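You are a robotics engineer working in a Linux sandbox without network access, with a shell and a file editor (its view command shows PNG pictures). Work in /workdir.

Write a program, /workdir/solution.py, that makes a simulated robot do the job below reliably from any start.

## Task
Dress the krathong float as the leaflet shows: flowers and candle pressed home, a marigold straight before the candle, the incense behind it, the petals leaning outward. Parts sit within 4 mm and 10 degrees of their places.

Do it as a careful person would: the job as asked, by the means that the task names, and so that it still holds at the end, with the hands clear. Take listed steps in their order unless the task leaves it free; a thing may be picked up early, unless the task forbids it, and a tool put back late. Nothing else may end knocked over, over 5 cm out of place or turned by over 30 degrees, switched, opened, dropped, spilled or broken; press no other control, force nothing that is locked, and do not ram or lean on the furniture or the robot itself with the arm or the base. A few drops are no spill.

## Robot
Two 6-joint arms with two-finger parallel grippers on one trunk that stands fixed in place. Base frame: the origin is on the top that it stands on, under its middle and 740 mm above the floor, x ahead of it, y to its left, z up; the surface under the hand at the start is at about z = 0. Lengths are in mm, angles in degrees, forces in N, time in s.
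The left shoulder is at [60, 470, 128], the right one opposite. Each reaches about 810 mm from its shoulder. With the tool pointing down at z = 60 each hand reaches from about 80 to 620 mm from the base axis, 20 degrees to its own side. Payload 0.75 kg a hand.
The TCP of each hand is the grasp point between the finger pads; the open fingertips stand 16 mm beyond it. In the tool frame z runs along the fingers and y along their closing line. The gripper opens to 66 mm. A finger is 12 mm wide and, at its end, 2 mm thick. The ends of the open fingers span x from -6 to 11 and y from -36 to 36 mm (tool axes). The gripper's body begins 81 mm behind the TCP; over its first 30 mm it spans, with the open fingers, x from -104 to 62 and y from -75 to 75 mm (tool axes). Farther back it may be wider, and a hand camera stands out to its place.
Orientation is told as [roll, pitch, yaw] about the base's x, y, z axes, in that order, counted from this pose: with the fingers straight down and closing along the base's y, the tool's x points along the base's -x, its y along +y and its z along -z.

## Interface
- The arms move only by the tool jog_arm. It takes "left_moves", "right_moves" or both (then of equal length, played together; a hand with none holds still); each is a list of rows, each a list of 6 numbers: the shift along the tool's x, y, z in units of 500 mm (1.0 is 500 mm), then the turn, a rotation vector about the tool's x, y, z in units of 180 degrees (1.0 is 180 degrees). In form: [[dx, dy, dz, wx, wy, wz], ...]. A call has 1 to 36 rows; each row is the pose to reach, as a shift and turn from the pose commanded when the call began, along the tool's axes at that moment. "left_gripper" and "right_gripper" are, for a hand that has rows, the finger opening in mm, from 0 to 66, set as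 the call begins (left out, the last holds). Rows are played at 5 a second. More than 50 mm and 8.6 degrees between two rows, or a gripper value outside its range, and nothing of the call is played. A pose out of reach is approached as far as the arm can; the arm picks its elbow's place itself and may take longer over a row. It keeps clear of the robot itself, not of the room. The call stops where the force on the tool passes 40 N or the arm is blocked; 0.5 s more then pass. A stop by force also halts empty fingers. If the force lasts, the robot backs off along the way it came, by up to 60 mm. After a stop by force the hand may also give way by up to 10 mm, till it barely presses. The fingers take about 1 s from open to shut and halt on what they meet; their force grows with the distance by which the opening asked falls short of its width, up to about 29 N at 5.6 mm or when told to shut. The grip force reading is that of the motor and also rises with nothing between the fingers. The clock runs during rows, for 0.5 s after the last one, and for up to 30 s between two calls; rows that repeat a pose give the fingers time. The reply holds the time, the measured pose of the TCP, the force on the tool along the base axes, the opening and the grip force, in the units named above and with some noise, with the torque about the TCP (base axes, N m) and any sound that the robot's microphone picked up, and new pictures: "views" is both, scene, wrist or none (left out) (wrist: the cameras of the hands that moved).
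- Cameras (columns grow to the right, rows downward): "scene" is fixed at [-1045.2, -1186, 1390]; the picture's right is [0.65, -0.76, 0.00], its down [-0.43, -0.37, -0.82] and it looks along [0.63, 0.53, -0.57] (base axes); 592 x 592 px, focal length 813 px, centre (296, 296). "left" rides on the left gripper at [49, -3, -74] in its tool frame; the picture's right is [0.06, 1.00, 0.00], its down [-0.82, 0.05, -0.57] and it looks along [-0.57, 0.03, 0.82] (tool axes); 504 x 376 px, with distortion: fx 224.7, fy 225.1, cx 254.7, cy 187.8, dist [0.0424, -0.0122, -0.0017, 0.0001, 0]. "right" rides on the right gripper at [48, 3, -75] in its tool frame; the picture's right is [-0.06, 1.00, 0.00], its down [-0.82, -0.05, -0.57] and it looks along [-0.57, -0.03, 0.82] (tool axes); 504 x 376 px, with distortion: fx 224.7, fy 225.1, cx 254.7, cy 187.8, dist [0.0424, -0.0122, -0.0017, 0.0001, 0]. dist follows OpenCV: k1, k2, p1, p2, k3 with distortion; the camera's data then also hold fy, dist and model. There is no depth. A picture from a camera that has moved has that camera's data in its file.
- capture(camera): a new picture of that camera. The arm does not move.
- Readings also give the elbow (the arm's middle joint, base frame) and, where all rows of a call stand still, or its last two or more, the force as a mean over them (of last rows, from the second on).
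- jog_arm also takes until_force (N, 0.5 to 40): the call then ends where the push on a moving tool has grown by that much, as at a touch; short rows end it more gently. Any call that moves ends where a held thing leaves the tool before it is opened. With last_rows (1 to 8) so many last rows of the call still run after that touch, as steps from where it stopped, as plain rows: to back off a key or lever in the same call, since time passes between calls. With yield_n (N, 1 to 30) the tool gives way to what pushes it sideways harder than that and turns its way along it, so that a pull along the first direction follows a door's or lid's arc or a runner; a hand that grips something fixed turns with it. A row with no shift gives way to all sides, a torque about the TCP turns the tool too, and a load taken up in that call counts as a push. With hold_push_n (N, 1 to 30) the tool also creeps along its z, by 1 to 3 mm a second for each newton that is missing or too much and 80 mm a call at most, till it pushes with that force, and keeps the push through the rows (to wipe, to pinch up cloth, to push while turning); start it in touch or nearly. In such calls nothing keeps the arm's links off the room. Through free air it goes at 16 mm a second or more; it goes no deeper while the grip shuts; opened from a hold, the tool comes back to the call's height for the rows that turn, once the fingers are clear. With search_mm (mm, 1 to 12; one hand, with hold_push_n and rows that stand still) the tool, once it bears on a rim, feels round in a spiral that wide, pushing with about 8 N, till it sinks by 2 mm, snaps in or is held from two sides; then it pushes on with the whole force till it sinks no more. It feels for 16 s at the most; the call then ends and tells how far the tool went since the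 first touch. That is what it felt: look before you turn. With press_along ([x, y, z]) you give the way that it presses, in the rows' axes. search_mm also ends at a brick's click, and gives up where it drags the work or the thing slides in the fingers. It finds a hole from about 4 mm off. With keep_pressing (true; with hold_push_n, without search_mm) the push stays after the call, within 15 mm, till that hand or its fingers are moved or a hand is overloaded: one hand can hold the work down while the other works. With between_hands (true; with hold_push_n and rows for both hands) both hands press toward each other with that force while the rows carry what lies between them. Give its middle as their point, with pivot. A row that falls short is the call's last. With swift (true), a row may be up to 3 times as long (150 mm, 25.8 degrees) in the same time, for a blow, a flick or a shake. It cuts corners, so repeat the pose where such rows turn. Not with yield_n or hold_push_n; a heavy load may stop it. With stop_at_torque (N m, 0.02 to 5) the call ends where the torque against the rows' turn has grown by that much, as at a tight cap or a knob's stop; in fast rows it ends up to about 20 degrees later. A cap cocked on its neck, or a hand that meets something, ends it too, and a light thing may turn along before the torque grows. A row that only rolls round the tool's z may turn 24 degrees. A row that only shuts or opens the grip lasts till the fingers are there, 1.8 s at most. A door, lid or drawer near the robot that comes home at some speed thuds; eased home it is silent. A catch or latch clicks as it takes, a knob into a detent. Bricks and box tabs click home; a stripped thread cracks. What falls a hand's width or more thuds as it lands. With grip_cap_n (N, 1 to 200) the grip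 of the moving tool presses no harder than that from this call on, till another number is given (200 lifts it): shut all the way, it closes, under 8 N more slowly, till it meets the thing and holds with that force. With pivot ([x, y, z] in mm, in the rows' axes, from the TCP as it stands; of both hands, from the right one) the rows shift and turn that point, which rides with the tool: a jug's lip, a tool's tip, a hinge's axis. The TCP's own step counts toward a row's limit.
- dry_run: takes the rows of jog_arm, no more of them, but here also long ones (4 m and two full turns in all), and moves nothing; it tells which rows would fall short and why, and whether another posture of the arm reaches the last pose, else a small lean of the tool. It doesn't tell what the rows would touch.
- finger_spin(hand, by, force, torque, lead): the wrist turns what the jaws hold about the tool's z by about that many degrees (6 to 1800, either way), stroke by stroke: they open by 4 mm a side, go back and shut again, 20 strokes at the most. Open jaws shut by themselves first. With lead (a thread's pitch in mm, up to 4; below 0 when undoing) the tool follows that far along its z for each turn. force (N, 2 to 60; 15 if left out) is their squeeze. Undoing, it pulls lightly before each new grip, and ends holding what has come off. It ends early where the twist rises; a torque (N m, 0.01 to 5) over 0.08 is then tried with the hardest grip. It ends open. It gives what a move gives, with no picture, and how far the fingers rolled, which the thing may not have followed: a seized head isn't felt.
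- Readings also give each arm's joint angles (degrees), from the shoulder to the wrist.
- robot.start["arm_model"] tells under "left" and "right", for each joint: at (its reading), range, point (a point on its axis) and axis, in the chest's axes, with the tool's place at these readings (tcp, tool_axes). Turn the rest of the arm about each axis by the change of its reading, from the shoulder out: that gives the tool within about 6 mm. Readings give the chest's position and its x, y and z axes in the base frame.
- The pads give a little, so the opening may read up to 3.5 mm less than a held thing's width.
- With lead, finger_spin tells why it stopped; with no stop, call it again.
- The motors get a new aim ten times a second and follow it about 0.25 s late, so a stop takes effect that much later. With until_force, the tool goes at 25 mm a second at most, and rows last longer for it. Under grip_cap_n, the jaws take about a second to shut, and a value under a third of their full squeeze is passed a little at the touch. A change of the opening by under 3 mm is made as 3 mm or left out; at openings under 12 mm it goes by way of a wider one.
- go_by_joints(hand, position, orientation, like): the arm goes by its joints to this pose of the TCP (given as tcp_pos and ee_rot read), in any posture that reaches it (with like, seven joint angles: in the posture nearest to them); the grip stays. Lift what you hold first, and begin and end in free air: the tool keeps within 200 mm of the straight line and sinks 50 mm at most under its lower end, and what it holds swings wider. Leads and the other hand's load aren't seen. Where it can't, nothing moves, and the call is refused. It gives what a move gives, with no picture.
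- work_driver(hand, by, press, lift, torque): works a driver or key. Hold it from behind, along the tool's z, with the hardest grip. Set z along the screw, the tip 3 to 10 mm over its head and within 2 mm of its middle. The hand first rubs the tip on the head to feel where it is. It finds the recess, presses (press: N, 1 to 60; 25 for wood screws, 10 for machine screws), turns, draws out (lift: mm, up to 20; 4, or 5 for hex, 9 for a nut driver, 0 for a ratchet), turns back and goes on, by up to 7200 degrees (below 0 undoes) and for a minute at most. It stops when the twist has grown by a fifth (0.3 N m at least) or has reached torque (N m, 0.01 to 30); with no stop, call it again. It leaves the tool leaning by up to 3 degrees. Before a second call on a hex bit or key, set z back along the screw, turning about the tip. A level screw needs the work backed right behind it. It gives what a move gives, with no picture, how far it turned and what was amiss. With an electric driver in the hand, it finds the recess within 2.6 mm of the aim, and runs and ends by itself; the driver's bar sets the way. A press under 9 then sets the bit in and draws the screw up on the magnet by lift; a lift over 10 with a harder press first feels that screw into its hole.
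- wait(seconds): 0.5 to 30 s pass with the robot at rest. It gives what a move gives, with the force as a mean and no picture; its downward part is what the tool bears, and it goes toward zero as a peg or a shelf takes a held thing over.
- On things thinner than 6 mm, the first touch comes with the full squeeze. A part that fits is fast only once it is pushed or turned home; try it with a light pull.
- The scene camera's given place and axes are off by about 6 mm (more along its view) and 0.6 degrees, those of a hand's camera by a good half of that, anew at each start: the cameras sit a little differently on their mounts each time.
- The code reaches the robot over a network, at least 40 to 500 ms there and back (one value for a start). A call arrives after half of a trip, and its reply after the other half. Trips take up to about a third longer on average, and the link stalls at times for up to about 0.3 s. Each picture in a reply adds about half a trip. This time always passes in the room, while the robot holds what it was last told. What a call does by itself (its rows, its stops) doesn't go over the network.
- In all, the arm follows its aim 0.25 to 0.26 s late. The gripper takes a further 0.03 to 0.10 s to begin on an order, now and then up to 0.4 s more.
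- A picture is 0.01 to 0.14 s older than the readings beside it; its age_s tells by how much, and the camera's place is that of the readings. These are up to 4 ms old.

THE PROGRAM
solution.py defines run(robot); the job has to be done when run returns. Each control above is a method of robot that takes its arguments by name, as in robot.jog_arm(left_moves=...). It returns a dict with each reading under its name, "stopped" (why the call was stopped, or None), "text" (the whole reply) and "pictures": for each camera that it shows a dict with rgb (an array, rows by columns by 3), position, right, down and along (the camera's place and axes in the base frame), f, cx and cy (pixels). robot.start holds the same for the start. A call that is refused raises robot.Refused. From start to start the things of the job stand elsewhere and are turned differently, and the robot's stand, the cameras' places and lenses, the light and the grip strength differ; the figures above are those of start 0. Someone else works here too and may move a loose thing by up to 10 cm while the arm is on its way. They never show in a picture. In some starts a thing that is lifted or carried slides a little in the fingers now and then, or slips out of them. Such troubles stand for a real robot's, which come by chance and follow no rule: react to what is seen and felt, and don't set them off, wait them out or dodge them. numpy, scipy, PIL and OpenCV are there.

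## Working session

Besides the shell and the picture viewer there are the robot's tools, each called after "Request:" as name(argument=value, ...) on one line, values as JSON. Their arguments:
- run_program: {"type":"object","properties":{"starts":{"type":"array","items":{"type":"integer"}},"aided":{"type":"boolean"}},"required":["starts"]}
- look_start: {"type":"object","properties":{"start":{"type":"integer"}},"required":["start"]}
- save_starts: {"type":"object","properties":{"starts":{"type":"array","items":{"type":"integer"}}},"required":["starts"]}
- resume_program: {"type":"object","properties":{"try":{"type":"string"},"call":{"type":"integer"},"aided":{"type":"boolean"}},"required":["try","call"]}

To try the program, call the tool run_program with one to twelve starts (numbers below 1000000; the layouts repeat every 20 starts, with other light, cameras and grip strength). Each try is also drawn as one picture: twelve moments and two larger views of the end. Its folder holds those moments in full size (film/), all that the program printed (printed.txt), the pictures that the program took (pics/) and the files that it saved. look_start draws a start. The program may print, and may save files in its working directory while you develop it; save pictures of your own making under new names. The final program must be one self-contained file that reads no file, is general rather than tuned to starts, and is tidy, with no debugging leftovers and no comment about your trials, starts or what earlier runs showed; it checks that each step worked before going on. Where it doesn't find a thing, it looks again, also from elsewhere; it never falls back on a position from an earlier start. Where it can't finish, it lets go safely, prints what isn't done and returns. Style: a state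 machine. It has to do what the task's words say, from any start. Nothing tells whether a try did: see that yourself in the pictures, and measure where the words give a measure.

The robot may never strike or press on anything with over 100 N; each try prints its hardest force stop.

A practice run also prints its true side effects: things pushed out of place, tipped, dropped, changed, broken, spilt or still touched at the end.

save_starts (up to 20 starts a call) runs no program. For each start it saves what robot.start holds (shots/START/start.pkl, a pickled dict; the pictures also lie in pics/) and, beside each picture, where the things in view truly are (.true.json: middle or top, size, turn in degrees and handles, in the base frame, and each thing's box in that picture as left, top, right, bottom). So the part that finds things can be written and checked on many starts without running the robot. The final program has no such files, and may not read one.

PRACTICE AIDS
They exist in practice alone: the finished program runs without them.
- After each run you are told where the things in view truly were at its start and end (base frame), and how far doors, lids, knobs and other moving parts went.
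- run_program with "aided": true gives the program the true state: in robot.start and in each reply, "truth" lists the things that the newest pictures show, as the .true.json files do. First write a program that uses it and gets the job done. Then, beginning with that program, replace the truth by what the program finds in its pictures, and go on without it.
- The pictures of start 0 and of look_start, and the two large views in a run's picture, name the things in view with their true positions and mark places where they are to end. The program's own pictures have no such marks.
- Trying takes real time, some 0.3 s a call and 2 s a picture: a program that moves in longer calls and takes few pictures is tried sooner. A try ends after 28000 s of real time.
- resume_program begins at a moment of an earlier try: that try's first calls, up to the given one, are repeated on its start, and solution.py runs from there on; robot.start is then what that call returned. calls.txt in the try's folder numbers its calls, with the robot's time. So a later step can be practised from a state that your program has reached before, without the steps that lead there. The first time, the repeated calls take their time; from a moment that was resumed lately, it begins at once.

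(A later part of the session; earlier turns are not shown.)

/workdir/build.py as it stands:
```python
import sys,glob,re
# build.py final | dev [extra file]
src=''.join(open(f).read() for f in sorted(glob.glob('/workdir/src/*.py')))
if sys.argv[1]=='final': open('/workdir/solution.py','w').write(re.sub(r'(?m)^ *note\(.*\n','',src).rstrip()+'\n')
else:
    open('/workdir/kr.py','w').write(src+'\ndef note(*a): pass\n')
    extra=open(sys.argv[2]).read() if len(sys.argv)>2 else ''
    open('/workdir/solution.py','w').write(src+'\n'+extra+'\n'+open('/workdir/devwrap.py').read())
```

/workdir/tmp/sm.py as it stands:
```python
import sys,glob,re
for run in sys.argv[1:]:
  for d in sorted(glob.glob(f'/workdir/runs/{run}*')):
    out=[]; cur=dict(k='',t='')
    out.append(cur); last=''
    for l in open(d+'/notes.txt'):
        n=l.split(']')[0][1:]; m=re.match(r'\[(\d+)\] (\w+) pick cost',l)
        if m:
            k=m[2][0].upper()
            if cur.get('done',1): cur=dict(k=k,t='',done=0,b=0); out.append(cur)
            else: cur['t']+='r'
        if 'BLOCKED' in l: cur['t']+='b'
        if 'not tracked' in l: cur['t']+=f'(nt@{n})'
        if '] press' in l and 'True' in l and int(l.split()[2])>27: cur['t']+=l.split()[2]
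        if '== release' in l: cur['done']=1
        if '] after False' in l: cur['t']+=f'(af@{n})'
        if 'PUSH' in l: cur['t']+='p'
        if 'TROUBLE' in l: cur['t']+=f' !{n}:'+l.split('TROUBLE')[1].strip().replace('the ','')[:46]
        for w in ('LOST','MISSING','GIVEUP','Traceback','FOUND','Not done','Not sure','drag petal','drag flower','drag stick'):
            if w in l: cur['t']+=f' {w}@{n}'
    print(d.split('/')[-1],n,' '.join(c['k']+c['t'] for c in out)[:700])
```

```bash
cd /workdir/tmp; python sm.py 042; python ic.py 042 | cut -c1-130;  grep -h "swing" ../runs/042*/notes.txt | tr '\n' ' '
```

```text
042_start60   Traceback@24
042_start69 262  Ibbbbb Ibbbbb Ibbbbb Not done@262 Not done@262 Not done@262 Not done@262
042_start60
042_start69
  35 *z25:254.8,47.9 *z16:255.0,48.3 *z6:255.0,48.7 model 255.0,48.3 B
  45 *z26:255.0,45.3 *z16:255.0,45.3 *z6:254.9,45.6 model 254.9,45.5 B
  56 *z27:254.8,44.2 *z16:255.0,44.2 z1:255.2,44.4 model 254.7,44.4 B
  67 *z33:255.2,44.4 *z16:254.9,44.3 *z3:255.1,44.2 model 255.1,44.0 B
  78 *z26:254.8,43.4 *z16:255.1,43.6 *z5:255.1,43.5 model 255.1,43.6 B
  88 *z27:254.9,43.5 *z16:254.4,43.4 *z4:254.8,43.8 model 254.8,43.3 ok
  114 *z38:254.5,41.7 *z13:254.9,41.7 *z3:254.9,42.1 model 254.9,41.6 B
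  124 z24:251.3,38.9 *z15:253.8,41.3 *z7:254.3,41.5 model 253.8,41.4 B
  134 z25:253.0,41.4 *z15:253.9,41.4 *z4:253.8,41.6 model 254.0,41.1 B
  145 z45:255.8,39.2 *z17:254.4,40.8 *z5:254.9,40.9 model 254.4,40.9 B
  156 *z39:253.6,39.7 *z8:253.7,39.7 *z4:254.0,39.7 model 253.6,39.8 B
  167 *z18:253.1,38.6 z16:254.7,38.2 *z8:254.4,38.7 model 253.7,38.4 ok
  193 *z38:254.1,32.9 *z14:254.4,33.3 *z4:253.2,34.4 model 254.3,33.2 B
  203 z25:255.0,33.5 *z18:255.9,34.0 *z4:255.3,33.4 model 255.3,33.9 B
  213 z27:253.9,30.4 *z16:252.4,30.4 *z4:252.2,31.2 model 252.1,30.2 B
  224 z46:253.3,23.4 *z14:252.3,26.4 *z4:252.3,26.8 model 252.7,26.2 B
  235 z25:252.4,30.5 *z17:253.0,37.9 *z4:253.1,38.4 model 253.2,37.5 B
  246 z26:253.1,36.6 *z16:254.1,37.0 *z3:254.4,37.1 model 254.3,36.8 ok
[42] swing 1.63 [53] swing 1.51 [63] swing -1.88 [75] swing 6.24 [85] swing -0.54 [121] swing 3.57 [131] swing -1.8 [141] swing -0.09 [153] swing 2.66 [164] swing -3.75 [200] swing 5.92 [210] swing 4.13 [220] swing 3.23 [231] swing 11.86 [243] swing -2.99 
```

```bash
cd /workdir && python build.py dev && wc -l solution.py && python tmp/lint.py 2>&1 | tail -20
```

```text
2114 solution.py
unused local ends 790 {'frame'}
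unused local axes 863 {'view'}
undefined set()
long [777, 809, 998, 1128, 2079, 2082, 2083, 2092, 2097] words ['note(', 'note(', 'note(', 'note(', 'note(', 'note(', 'note(', 'note(', 'note(', 'note(', 'note(', 'note(', 'note(', 'note(', 'note(', 'note(', 'note(', 'note(', 'note(', 'note(', 'note(', 'note(', 'note(', 'note(', 'note(', 'note(', 'note(', 'note(', 'note(', 'note(', 'note(', 'note(', 'note(', 'note(', 'note(', 'note(', 'note(', 'note(']
```

```bash
cd /workdir && cat src/h_job.py
```

```text
# ---------------------------------------------------------------- the job

PARKED = {"left": hand_pose(vec(240, 420, 260), -15), "right": hand_pose(vec(240, -410, 260), 15)}
OVERVIEW = {"left": ((330, 330), (330, 60)), "right": ((330, -300), (330, -130), (300, 40))}
OFFER = shift(300, -30, 225) @ rot_z(-105) @ rot_y(-70)     # where a petal passes from hand to hand, tip along x
AIM_OFF = (0, 0, 0.5, 0.9, 0, 1.2, 1.4, 0, 1.7, 2.0, 0.7, 2.4)      # by how much to aim beside a seat after misses
HARDEST_PUSH = 35               # N
PATIENCE, SETBACK = 90, 8       # the steps that one part may take, and as how many a trouble counts


class Job:
    """The state machine. Each state does one step, checks it and returns the next state."""

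    def __init__(self, robot):
        self.robot, self.bench = robot, Bench()
        self.slice = self.bench.slice
        self.hands = {side: Hand(robot, side) for side in ("left", "right")}
        self.hand = self.hands["right"]
        self.kind = self.seat = self.home = self.line = None
        self.misses = self.effort = self.drags = 0
        self.surveyed = []
        self.searched = False       # whether a fallen petal has been looked for since the last sign of one
        self.lost_at = None         # where that sign was
        self.wanted = None          # a part that takes extra steps to get at
        self.edge_grip = None       # the left hand's grip while it holds a petal by the edges
        self.trouble = None         # the last thing that went wrong

    def run(self):
        state = self.survey
        while state and self.effort < PATIENCE + 3 * SETBACK:
            self.effort += 1
            if self.effort > PATIENCE:
                state = self.give_up
            note('==', state.__name__)
            try:
                state = state()
            except (Trouble, self.robot.Refused, ValueError, IndexError, cv2.error) as trouble:
                note('TROUBLE', trouble, not isinstance(trouble, Trouble) and _tb.format_exc())
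                self.effort, self.trouble, state = self.effort + SETBACK, trouble, self.recover
        self.report()

    def report(self):
        for kind in KINDS:
            count = sum(seat.kind == kind and not seat.part for seat in self.slice.seats)
            if count:
                print(f"Not done: {count} x {kind} not set in the slice.")
            count = sum(seat.kind == kind and seat.doubtful for seat in self.slice.seats if seat.part)
            if count:
                print(f"Not sure: {count} x {kind} set, but not found to be home.")
        if self.effort > PATIENCE:
            print(f"Gave up: {self.trouble or 'a part does not go in'}.")

    # Moves and looks that the states share.

    def use(self, side):
        """Make this the working hand, with the other one out of its way."""
        if self.hand.side != side:
            self.travel(PARKED[self.hand.side])
            self.hand = self.hands[side]
        return self.hand

    def travel(self, pose, **options):
        self.hand.follow(route(self.hand, pose, self.bench.obstacles()), **options)

    def look_at(self, target, height, turn=0, lean=5):
        self.travel(viewpoint(self.hand, target, height, turn, lean, self.bench.obstacles()))
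        return self.hand.look()

    def overview(self):
        return [self.look_at(vec(x, y, 20), 250) for x, y in OVERVIEW[self.hand.side]]

    def find(self, thing, views=None):
        """Look for a thing where it was, then wherever an overview suggests."""
        def places():
            if thing.pose is not None:
                yield thing.pose
            yield from thing.candidates(views or self.overview())
        for place in places():
            for height, turn, lean in ((215, 0, 10), (200, -40, 20), (200, 40, 20)):
                if thing.track(self.hand, self.look_at(apply(place, thing.top * UP), height, turn, lean)):
                    return
        raise Trouble(f"the {thing.name} is nowhere to be seen")

    def calibrate(self):
        """Learn the working hand's errors from views of the slice; return an overview."""
        hand = self.hand
        views = self.overview()
        hand.white = table_colour(views)
        for view in views:
            view.paint(hand.white)
        self.find(self.slice, views)
        sights = []
        for height, turn, lean in ((175, -55, 15), (175, 0, 28), (175, 55, 15), (165, 15, 0),
                                   (150, -30, 25), (150, 30, 25), (150, 0, 12)):
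            if len(sights) < 4:
                view = self.look_at(apply(self.slice.pose, SLICE_TOP * UP), height, turn, lean)
                sights += [view] * self.slice.track(hand, view)
        if len(sights) < 2:
            raise Trouble("the slice shows too poorly to go by")
        hand.find_fingers(views + sights)
        hand.calibrate(sights)
        note('offsets', hand.offsets, 'mount', difference(hand.mount, hand.stated_mount)[:3])
        self.find(self.slice)
        for view in views:
            view.pose = hand.model(view.read, hand.offsets) @ hand.mount
        return views

    def drag(self, thing, way):
        """Press the fingertips on a thing and draw it along; tell whether there was room to do that."""
        hand = self.hand
        cost, grip = self.bench.plan_drag(hand, thing, way)
        note('drag', thing.name, way, 'cost', cost)
        if cost >= BLOCKED:
            return False
        self.travel(raised(thing.pose @ grip, 45), grip=12)
        before = thing.pose
        if not thing.track(hand, hand.look()) or length(difference(thing.pose, before)) > 15:
            raise Trouble(f"the {thing.name} is not where it was")
        hand.go(raised(thing.pose @ grip, -3), 8)
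        start = hand.read
        hand.bear([start] * 2, FINGERTIPS, -20 * UP)
        hand.bear(hand.straight(start, shift(way) @ start, 8), FINGERTIPS, 3 * unit(way) - 20 * UP)
        hand.relax()
        thing.pose = shift(way) @ thing.pose
        hand.go(raised(hand.pose, 45))
        self.find(thing)
        return True

    def over_seat(self, height):
        """The hand's pose with the held part's point this high over the mouth of its seat."""
        return raised(self.slice.pose @ self.home @ inverse(self.hand.part.local), self.kind.depth + height)

    def mouth(self):
        return (self.slice.pose @ self.seat.pose)[:3, 3]

    def offset(self):
        """Where the held part's point is, counted from the mouth of its seat."""
        return self.hand.part.pose[:3, 3] - self.mouth()

    def backdrop(self, pose):
        """From 0 to 1, how plain the slice is behind the held part's point, seen with the hand in this pose."""
        hand = self.hand
        if not self.kind.pin:
            return 1.0
        eye, pin = (pose @ hand.mount)[:3, 3], apply(pose @ hand.part.local, np.outer((-3, 0, 3, 6), UP))
        behind = eye + (pin - eye) * (eye[2] - SLICE_TOP) / (eye[2] - pin[:, 2:])
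        like_pin = [seat for seat in self.slice.seats if seat.part or self.kind.name != "incense"]
        holes = apply(self.slice.pose, np.reshape([seat.pose[:3, 3] for seat in like_pin], (-1, 3)))
        return min(ramp(np.linalg.norm(holes[:, None] - behind, axis=2).min(initial=99), 3.5, 6.5),
                   1 - self.bench.obstacles().hidden(eye, behind[1]))

    def sight(self):
        """Find the slice in a new view, and the held part too where its point shows well."""
        hand = self.hand
        view = hand.look()
        if not hand.holds():
            raise Trouble(f"the {self.kind.name} has slipped out")
        if not self.slice.track(hand, view):
            raise Trouble("the slice is not where it was")
        if self.backdrop(hand.pose) > 0.5 and self.offset()[2] > 1.8:
            hand.part.track_in_hand(view)
        note('off', self.offset(), 'turn', difference(hand.part.pose, self.slice.pose @ self.home)[3:])

    def sight_fallen(self, petal, turn, slack):
        view = self.look_at(apply(petal.pose @ BLADE, 25 * UP), 150, turn)
        petal.rack.track(self.hand, view)
        return petal.locate(view, vec(1, slack, slack, slack, 1.5, 1.5))

    def push(self, line, point, limit, enough=lambda: False):
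        """Push down along the vertical through a read pose, ever harder, until it snaps or that is enough."""
        hand, bias = self.hand, np.zeros(6)
        for force in range(7, limit + 1, 4):
            if hand.snapped or enough():
                break
            upright = raised(line, hand.read[2, 3] - line[2, 3])
            bias[3:] += 0.6 * (hand.solve(upright) - hand.solve(hand.read))[3:] * (force > 7)
            hand.bear([upright] * 2, point, -force * UP, bias)
            note('press', force, difference(hand.read, line), hand.force, hand.snapped, hand.part and self.offset()[2])

    def swing_back(self):
        """A stick that stands on the slice swivels in the fingers with every miss; undo that once it has added up."""
        hand, part = self.hand, self.hand.part
        ahead = unit(hand.pose[:3, 0] * vec(1, 1, 0))
        swing = ahead @ (self.mouth() - (hand.pose @ part.taken)[:3, 3])
        note('swing', float(swing))
        if abs(swing) > 7:
            hand.bear(hand.straight(hand.read, shift(ahead * swing) @ hand.read, 4), part.local[:3, 3], -4 * UP)
            part.local = part.gripped = part.taken

    def lose(self, part):
        """The part that the working hand had is gone."""
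        note('LOST', part.pose[:3, 3])
        self.lost_at, self.searched = part.pose[:3, 3] * vec(1, 1, 0), False
        part.holder = self.hand.part = self.edge_grip = None

    # The states.

    def survey(self):
        """Let each hand learn its errors and find the slice and its racks."""
        for side in ("left", "right"):
            if side not in self.surveyed:
                self.use(side)
                views = self.calibrate()
                for rack in self.bench.racks:
                    if rack.parts[0].kind.side == side:
                        self.find(rack, views)
                self.surveyed.append(side)
        self.effort = 0
        return self.choose

    def choose(self):
        """Take up the next kind of part in the leaflet's order."""
        wanted = {seat.kind for seat in self.slice.seats if not seat.part}
        self.kind = next((kind for kind in KINDS.values() if kind.name in wanted), None)
        if self.kind is None:
            return self.finish
        if self.hand.side != self.kind.side:
            self.use(self.kind.side)
            self.find(self.slice)
            self.drags = 0
        if self.kind.name == "petal" and not self.searched:
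            return self.search
        if length((self.slice.pose[:3, 3] - self.hand.shoulder)[:2]) > REACH_LIMITS[self.hand.side]:
            if length(self.bench.station(self.hand) - self.slice.pose[:3, 3]) > 25 + 15 * self.drags:
                return self.draw_slice
        return self.pick

    def draw_slice(self):
        """Bring the slice within easy reach of the working hand."""
        if not self.drag(self.slice, self.bench.station(self.hand) - self.slice.pose[:3, 3]):
            return self.pick
        self.drags += 1
        return self.choose

    def draw_rack(self):
        """Draw a rack a little away from the shoulder, next to which the hand cannot work."""
        rack = self.wanted.rack
        self.find(rack)
        rack.shifted = True
        self.drag(rack, self.bench.clear_of_shoulder(self.hand, self.wanted))
        return self.pick

    def pick(self):
        """Take the easiest part of the kind out of its rack."""
        hand, kind = self.hand, self.kind
        parts = [part for part in self.bench.parts if part.kind is kind and part.holder in self.bench.racks
                 and part.doubts < 2]
        if not parts:
            if kind.name == "petal":
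                return self.search
            raise Trouble(f"there is no {kind.name} in the rack")
        cost, part, grip = self.bench.plan_pick(hand, parts)
        note(kind.name, 'pick cost', round(cost, 2), part.pose[:3, 3], hand.solve(part.pose @ grip), grip[2, 3])
        cramped = length((part.pose[:3, 3] - hand.shoulder)[:2]) < 200 and not part.rack.shifted
        if cramped and (cost >= BLOCKED or len(part.tried) > 1):
            self.wanted = part
            return self.draw_rack
        if cost >= BLOCKED:
            raise Trouble(f"no {kind.name} can be reached")
        self.travel(part.hover(grip), grip=max(kind.opening, WIDE))
        before, view = part.pose, hand.look()
        if not part.holder.track(hand, view):
            note('rack not tracked')
            self.find(part.holder)
            return self.pick
        note('moved', difference(part.pose, before), 'shown', part.shown(view))
        if length(difference(part.pose, before)) > 12:
            return self.pick
        if part.shown(view) < 0.1:
            note('MISSING')
            part.doubts += 1
            return self.pick
        goal = part.pose @ grip
        part.tried.append(grip)
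        if length((part.backed(goal, 55) - hand.pose)[:2, 3]) > 4:
            hand.go(part.backed(goal, (hand.pose - goal)[2, 3] - 12), 10)
        hand.go(part.backed(goal, 10), 10)
        hand.creep(np.zeros(3), goal[:3, 3])
        if length(hand.pose[:3, 3] - goal[:3, 3]) > 5:
            raise Trouble(f"the fingers do not get round the {kind.name}")
        hand.grip(kind.shut, grip_cap_n=kind.squeeze)
        note('width', hand.width, difference(hand.pose, goal))
        if not kind.widths[0] < hand.width < kind.widths[1]:
            part.doubts += 1
            raise Trouble(f"the {kind.name} is not in the fingers")
        hand.part, hand.snapped, self.misses = part.taken_by(hand, grip[:3, 3]), False, 0
        return self.draw_out

    def draw_out(self):
        """Lift the part. A stiff pin that leans outward would wedge and take its light rack along."""
        hand, part, start = self.hand, self.hand.part, self.hand.pose
        if self.kind.name in ("candle", "incense"):
            mouth = apply(part.pose, self.kind.depth * UP)
            axis = unit(UP + 0.04 * unit(part.rack.pose[:3, 3] - mouth * vec(1, 1, 0)))
            leaning = nudge(start, np.r_[0, 0, 0, np.degrees(np.cross(part.pose[:3, 2], axis))], mouth)
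            hand.follow([hand.reading_for(raised(leaning, height)) for height in (1, 4, 9, 14)])
            if part.rack.rise(hand.look(), mouth) > 6:
                hand.go(start, 5)
                hand.part, part.holder, part.local = None, part.rack, part.place
                raise Trouble(f"the {self.kind.name} sticks in its rack")
        hand.go(raised(hand.pose, self.kind.depth + 15 - (hand.pose - start)[2, 3]), 7)
        return self.carry

    def search(self):
        """See whether a petal lies flat, on its rack or on the table."""
        hand, petals = self.hand, [part for part in self.bench.parts if part.kind is self.kind]
        rack, loose = petals[0].rack, [part for part in petals if part.holder is not self.slice]
        views = self.overview()
        if self.lost_at is not None:
            views += [self.look_at(self.lost_at, 250, turn, 0) for turn in (-70, 70)]
        for turn, lean in ((-60, 5), (0, -10), (60, 5)):
            views.append(self.look_at(apply(rack.pose, RACK_TOP * UP), 220, turn, lean))
            rack.track(hand, views[-1])
        for level in (Level(RACK_TOP), Level(0.0)):
            for place in level.candidates(views):
                if rack.covers(place[:3, 3]) != (level.top > RACK_TOP):
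                    continue
                petal = min(loose, key=lambda part: part.claim(views[-3:], place[:3, 3]))
                note('FOUND', place[:2, 3], heading(place[:, 0]), level.top, petals.index(petal))
                before = petal.holder, petal.local
                petal.holder, petal.local, petal.votes = level, level.petal_at(place), 0
                if all(self.sight_fallen(petal, turn, slack) for turn, slack in ((-50, 8), (50, 3))):
                    self.wanted = petal
                    return self.take_up
                petal.holder, petal.local = before
        self.searched = True
        if not any(part.holder is rack and part.doubts < 2 for part in loose):
            raise Trouble("a petal is nowhere to be seen")
        return self.choose

    def take_up(self):
        """A petal that lies flat can only be lifted by its edges."""
        hand, petal = self.hand, self.wanted
        cost, frame, grip = self.bench.plan_edge_grip(hand, petal)
        note('edge grip', cost, hand.solve(frame @ grip))
        if cost >= BLOCKED:
            raise Trouble("the fallen petal cannot be reached")
        self.travel(raised(frame @ grip, 70), grip=66)
        view = hand.look()
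        petal.rack.track(hand, view)
        if not petal.locate(view, vec(1, 4, 4, 4, 1.5, 1.5)):
            raise Trouble("the fallen petal is not where it was")
        frame = self.bench.plan_edge_grip(hand, petal)[1]
        hand.go(raised(frame @ grip, 10), 10)
        hand.creep(np.zeros(3), (frame @ grip)[:3, 3])
        hand.lean_on(np.clip((hand.pose - frame @ grip)[2, 3], 0, 3) + 1.5)
        note('down', difference(hand.pose, frame @ grip), hand.force)
        hand.part, self.edge_grip = petal, grip
        petal.holder, petal.local = hand, inverse(hand.pose) @ petal.pose
        hand.grip(42.5, grip_cap_n=8)
        note('edge width', hand.width, difference(hand.pose, frame @ grip))
        obstacles = self.bench.obstacles([petal.rack])
        hand.go(max((shift(frame[:3, 0] * along + 45 * UP) @ hand.pose for along in (0, -22, 22)),
                    key=lambda pose: obstacles.gaps(pose, hand.width, petal).min()), 6)
        return self.offer

    def offer(self):
        """See that the petal is in the left hand, and hold it out, upright, to the right one."""
        giver = self.use("left")
        if not giver.part.locate(giver.look(), vec(2, 3, 3, 4, 2, 8), giver.width):
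            self.lose(giver.part)
            return self.choose
        self.travel(OFFER @ self.edge_grip)
        self.hand = self.hands["right"]
        return self.take_over

    def take_over(self):
        """Take the offered petal by its faces; then the left hand lets go and makes room."""
        hand, giver, kind = self.hand, self.hands["left"], self.kind
        petal = copy.copy(giver.part)
        petal.holder, petal.local = Level(0.0), petal.pose
        middle = apply(petal.pose @ BLADE, 25 * UP)
        self.travel(viewpoint(hand, middle, middle[2] + 70, -10, 45, self.bench.obstacles()), grip=50)
        if not petal.locate(hand.look(), vec(12, 12, 12, 5, 5, 5), giver.width):
            raise Trouble("the offered petal does not show")
        for slack in (3.0, 1.5):
            grip = min((grip for _, grip in kind.grips[:2]), key=lambda grip: abs(hand.solve(petal.pose @ grip)[5]))
            hand.go(petal.backed(petal.pose @ grip, 25 + 10 * slack), 15)
            petal.locate(hand.look(), np.full(6, slack), giver.width)
        grip = min((grip for _, grip in kind.grips[:2]), key=lambda grip: abs(hand.solve(petal.pose @ grip)[5]))
        for _ in range(2):
            hand.go(petal.pose @ grip, 8)
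        hand.grip(kind.shut, grip_cap_n=kind.squeeze)
        note('taken over', hand.width, difference(hand.pose, petal.pose @ grip))
        if not kind.widths[0] < hand.width < kind.widths[1]:
            raise Trouble("the offered petal is not in the fingers")
        petal.taken_by(hand, grip[:3, 3])
        hand.part, giver.part, self.edge_grip = giver.part, None, None
        hand.part.holder, hand.part.local, hand.part.gripped = hand, petal.local, petal.local
        hand.part.spread = hand.part.spread + vec(0.2, 2.5, 2.5, 0, 0.2, 0.4)
        hand.snapped, self.misses = False, 0
        giver.grip(66)
        giver.go(giver.pose @ shift(0, 0, -60), 10)
        giver.follow(route(giver, PARKED["left"], self.bench.obstacles()))
        self.find(self.slice)
        return self.carry

    def carry(self):
        """Bring the part over its seat."""
        hand, part = self.hand, self.hand.part
        cost, self.seat, self.home = self.bench.plan_place(hand, part, part.local,
                                                           self.bench.open_seats(hand, self.kind))
        note('place cost', round(cost, 2), 'seat', self.slice.seats.index(self.seat), hand.solve(self.over_seat(0)))
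        if cost >= BLOCKED:
            raise Trouble(f"no seat for the {self.kind.name} can be reached")
        self.travel(max((self.over_seat(height) for height in (32, 38, 26, 45)), key=self.backdrop))
        before = self.slice.pose
        self.sight()
        return self.carry if length(difference(self.slice.pose, before)) > 12 else self.align

    def align(self):
        """Come down on the seat in steps, looking each time."""
        hand, part = self.hand, self.hand.part
        for _ in range(3):
            aim = self.over_seat(16)
            hand.go(aim, 6)
            self.sight()
            if length(difference(self.over_seat(16), aim)) < 4:
                break
        hand.creep(part.local[:3, 3], self.mouth() + 9 * UP)
        if self.offset()[2] > 6.5:
            hand.creep(part.local[:3, 3], self.mouth() + 4.5 * UP)
        self.sight()
        return self.enter

    def enter(self):
        """Put the point into the mouth, so lightly that a miss does no harm; after misses, aim around it."""
        hand, point = self.hand, self.hand.part.local[:3, 3]
        aim = self.mouth() + apply(rot_z(137 * self.misses), vec(AIM_OFF[self.misses % len(AIM_OFF)], 0, 0))
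        hand.creep(point, aim - 3.5 * UP)
        for count in range(4):
            note('probe', self.offset(), hand.force)
            if self.offset()[2] < -3.5 or count and hand.force[2] > 4:
                break
            hand.lean_on(2.5)
        note('entered', self.offset(), hand.force)
        return self.sink if self.offset()[2] < -2.8 else self.back_off

    def back_off(self):
        """Lift a part that does not go in. A point that stands on the slice tells how far it reaches."""
        hand, part = self.hand, self.hand.part
        note('BLOCKED')
        height = self.offset()[2]
        part.bumped((np.clip(height, -1.5, 0.5) - height) * (height > -5))
        if self.kind.name == "incense" and height > -5:
            self.swing_back()
        hand.relax()
        hand.go(raised(hand.pose, 26 - min(height, 0)), 6, touching=True)
        self.misses += 1
        if self.misses == 7 and self.kind.name == "petal":
            return self.lay_down
        if self.misses % 3 == 0:
            return self.carry
        if self.kind.pin:
            self.sight()
        return self.align

    def sink(self):
        """Lower the part to the bottom of its seat; the hand has to follow its aim."""
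        hand, kind = self.hand, self.kind
        self.line = hand.read
        for depth in (11, kind.depth + 1) if kind.snaps else (8, 12, kind.depth + 1):
            hand.go(raised(hand.pose, -max(depth + self.offset()[2], 1)), 4, touching=True)
            note('sunk', self.offset()[2], hand.force, hand.width)
            pushed_back = depth < kind.depth and hand.force[2] > 7
            if (pushed_back or self.offset()[2] > -depth / 2) and not hand.snapped:
                return self.back_off
        return self.press

    def press(self):
        """Push the part home; one that snaps in is pushed harder until it is heard to."""
        hand, kind = self.hand, self.kind
        point = hand.part.local[:3, 3]
        if kind.snaps:
            self.push(self.line, point, HARDEST_PUSH)
            return self.release
        self.push(self.line, point, 11, lambda: self.offset()[2] < 1.5 - kind.depth and hand.force[2] > 5)
        short = self.offset()[2] + kind.depth
        return self.back_off if short > 4.5 and self.misses < 6 or kind.pin and short < -8 else self.release

    def release(self):
        hand, part = self.hand, self.hand.part
        hand.relax()
        hand.grip(self.kind.opening)
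        hand.part, part.holder, part.local, self.seat.part = None, self.slice, self.home, part
        self.misses = 0
        return self.inspect

    def inspect(self):
        """Back away and see that the part stands in its seat, if need be from higher up as well."""
        hand, seat, part = self.hand, self.seat, self.seat.part
        gaping = []
        for _ in range(2):
            hand.go(within_reach(hand, part.backed(hand.pose, 45)), 10)
            view = hand.look()
            tracked = self.slice.track(hand, view)
            seat.doubtful = not (tracked and part.stands(view))
            note('after', not seat.doubtful, part.shown(view))
            if not seat.doubtful:
                break
            gaping.append(tracked and part.shown(view) < 0.3 and self.slice.gapes(view, seat))
        if seat.doubtful and any(gaping):
            seat.part = None
            self.lose(part)
            return self.choose
        if self.kind.snaps and not hand.snapped:
            seat.doubtful = True
            if self.misses < 3:
                return self.push_down
        self.effort, self.trouble = 0, None
        return self.choose

    def push_down(self):
        """Press a part that has not snapped in home from above, with the shut fingertips."""
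        hand, part = self.hand, self.seat.part
        cost, grip = self.bench.plan_push(hand, part)
        note('PUSH', cost)
        if cost >= BLOCKED:
            raise Trouble(f"there is no room to press the {self.kind.name} from above")
        self.travel(raised(part.pose @ grip, 25), grip=4)
        self.slice.track(hand, hand.look())
        hand.go(raised(part.pose @ grip, 10), 6)
        hand.creep(FINGERTIPS, apply(part.pose @ grip, FINGERTIPS) - UP)
        self.push(hand.read, FINGERTIPS, HARDEST_PUSH)
        hand.relax()
        hand.go(raised(hand.pose, 10), 10)
        hand.grip(WIDE)
        self.misses += 1
        return self.inspect

    def recover(self):
        """After a trouble: stop pushing, come up and get one's bearings again."""
        hand = self.hand
        hand.relax()
        if hand.holds() and hand.snapped:
            return self.release
        if hand.part and not hand.holds():
            self.lose(hand.part)
        if not hand.part and self.kind and hand.width < self.kind.opening - 3:
            hand.grip(self.kind.opening)
        if self.edge_grip is not None and not hand.part:
            hand.go(hand.pose @ shift(0, 0, -50), 10, touching=True)
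        elif hand.pose[2, 3] < 200:
            hand.go(within_reach(hand, raised(hand.pose, 45)), 10, touching=True)
        if len(self.surveyed) < 2:
            return self.survey
        if self.edge_grip is not None:
            return self.offer
        self.find(self.slice)
        return self.carry if hand.part else self.choose

    def lay_down(self):
        """Lay the held part on a clear spot of the table; a petal can be taken up afresh from there."""
        hand = self.hand
        rest = self.bench.plan_rest(hand)
        self.travel(raised(rest, 40))
        hand.go(rest, 6)
        hand.grip(min(hand.width + 25, 66))
        self.lose(hand.part)
        hand.go(within_reach(hand, raised(rest, 60)), 10)
        return self.choose

    def give_up(self):
        for hand in self.hands.values():
            if hand.holds():
                self.use(hand.side)
                self.lay_down()
        return self.finish()

    def finish(self):
        self.travel(PARKED[self.hand.side])


def run(robot):
    Job(robot).run()
```

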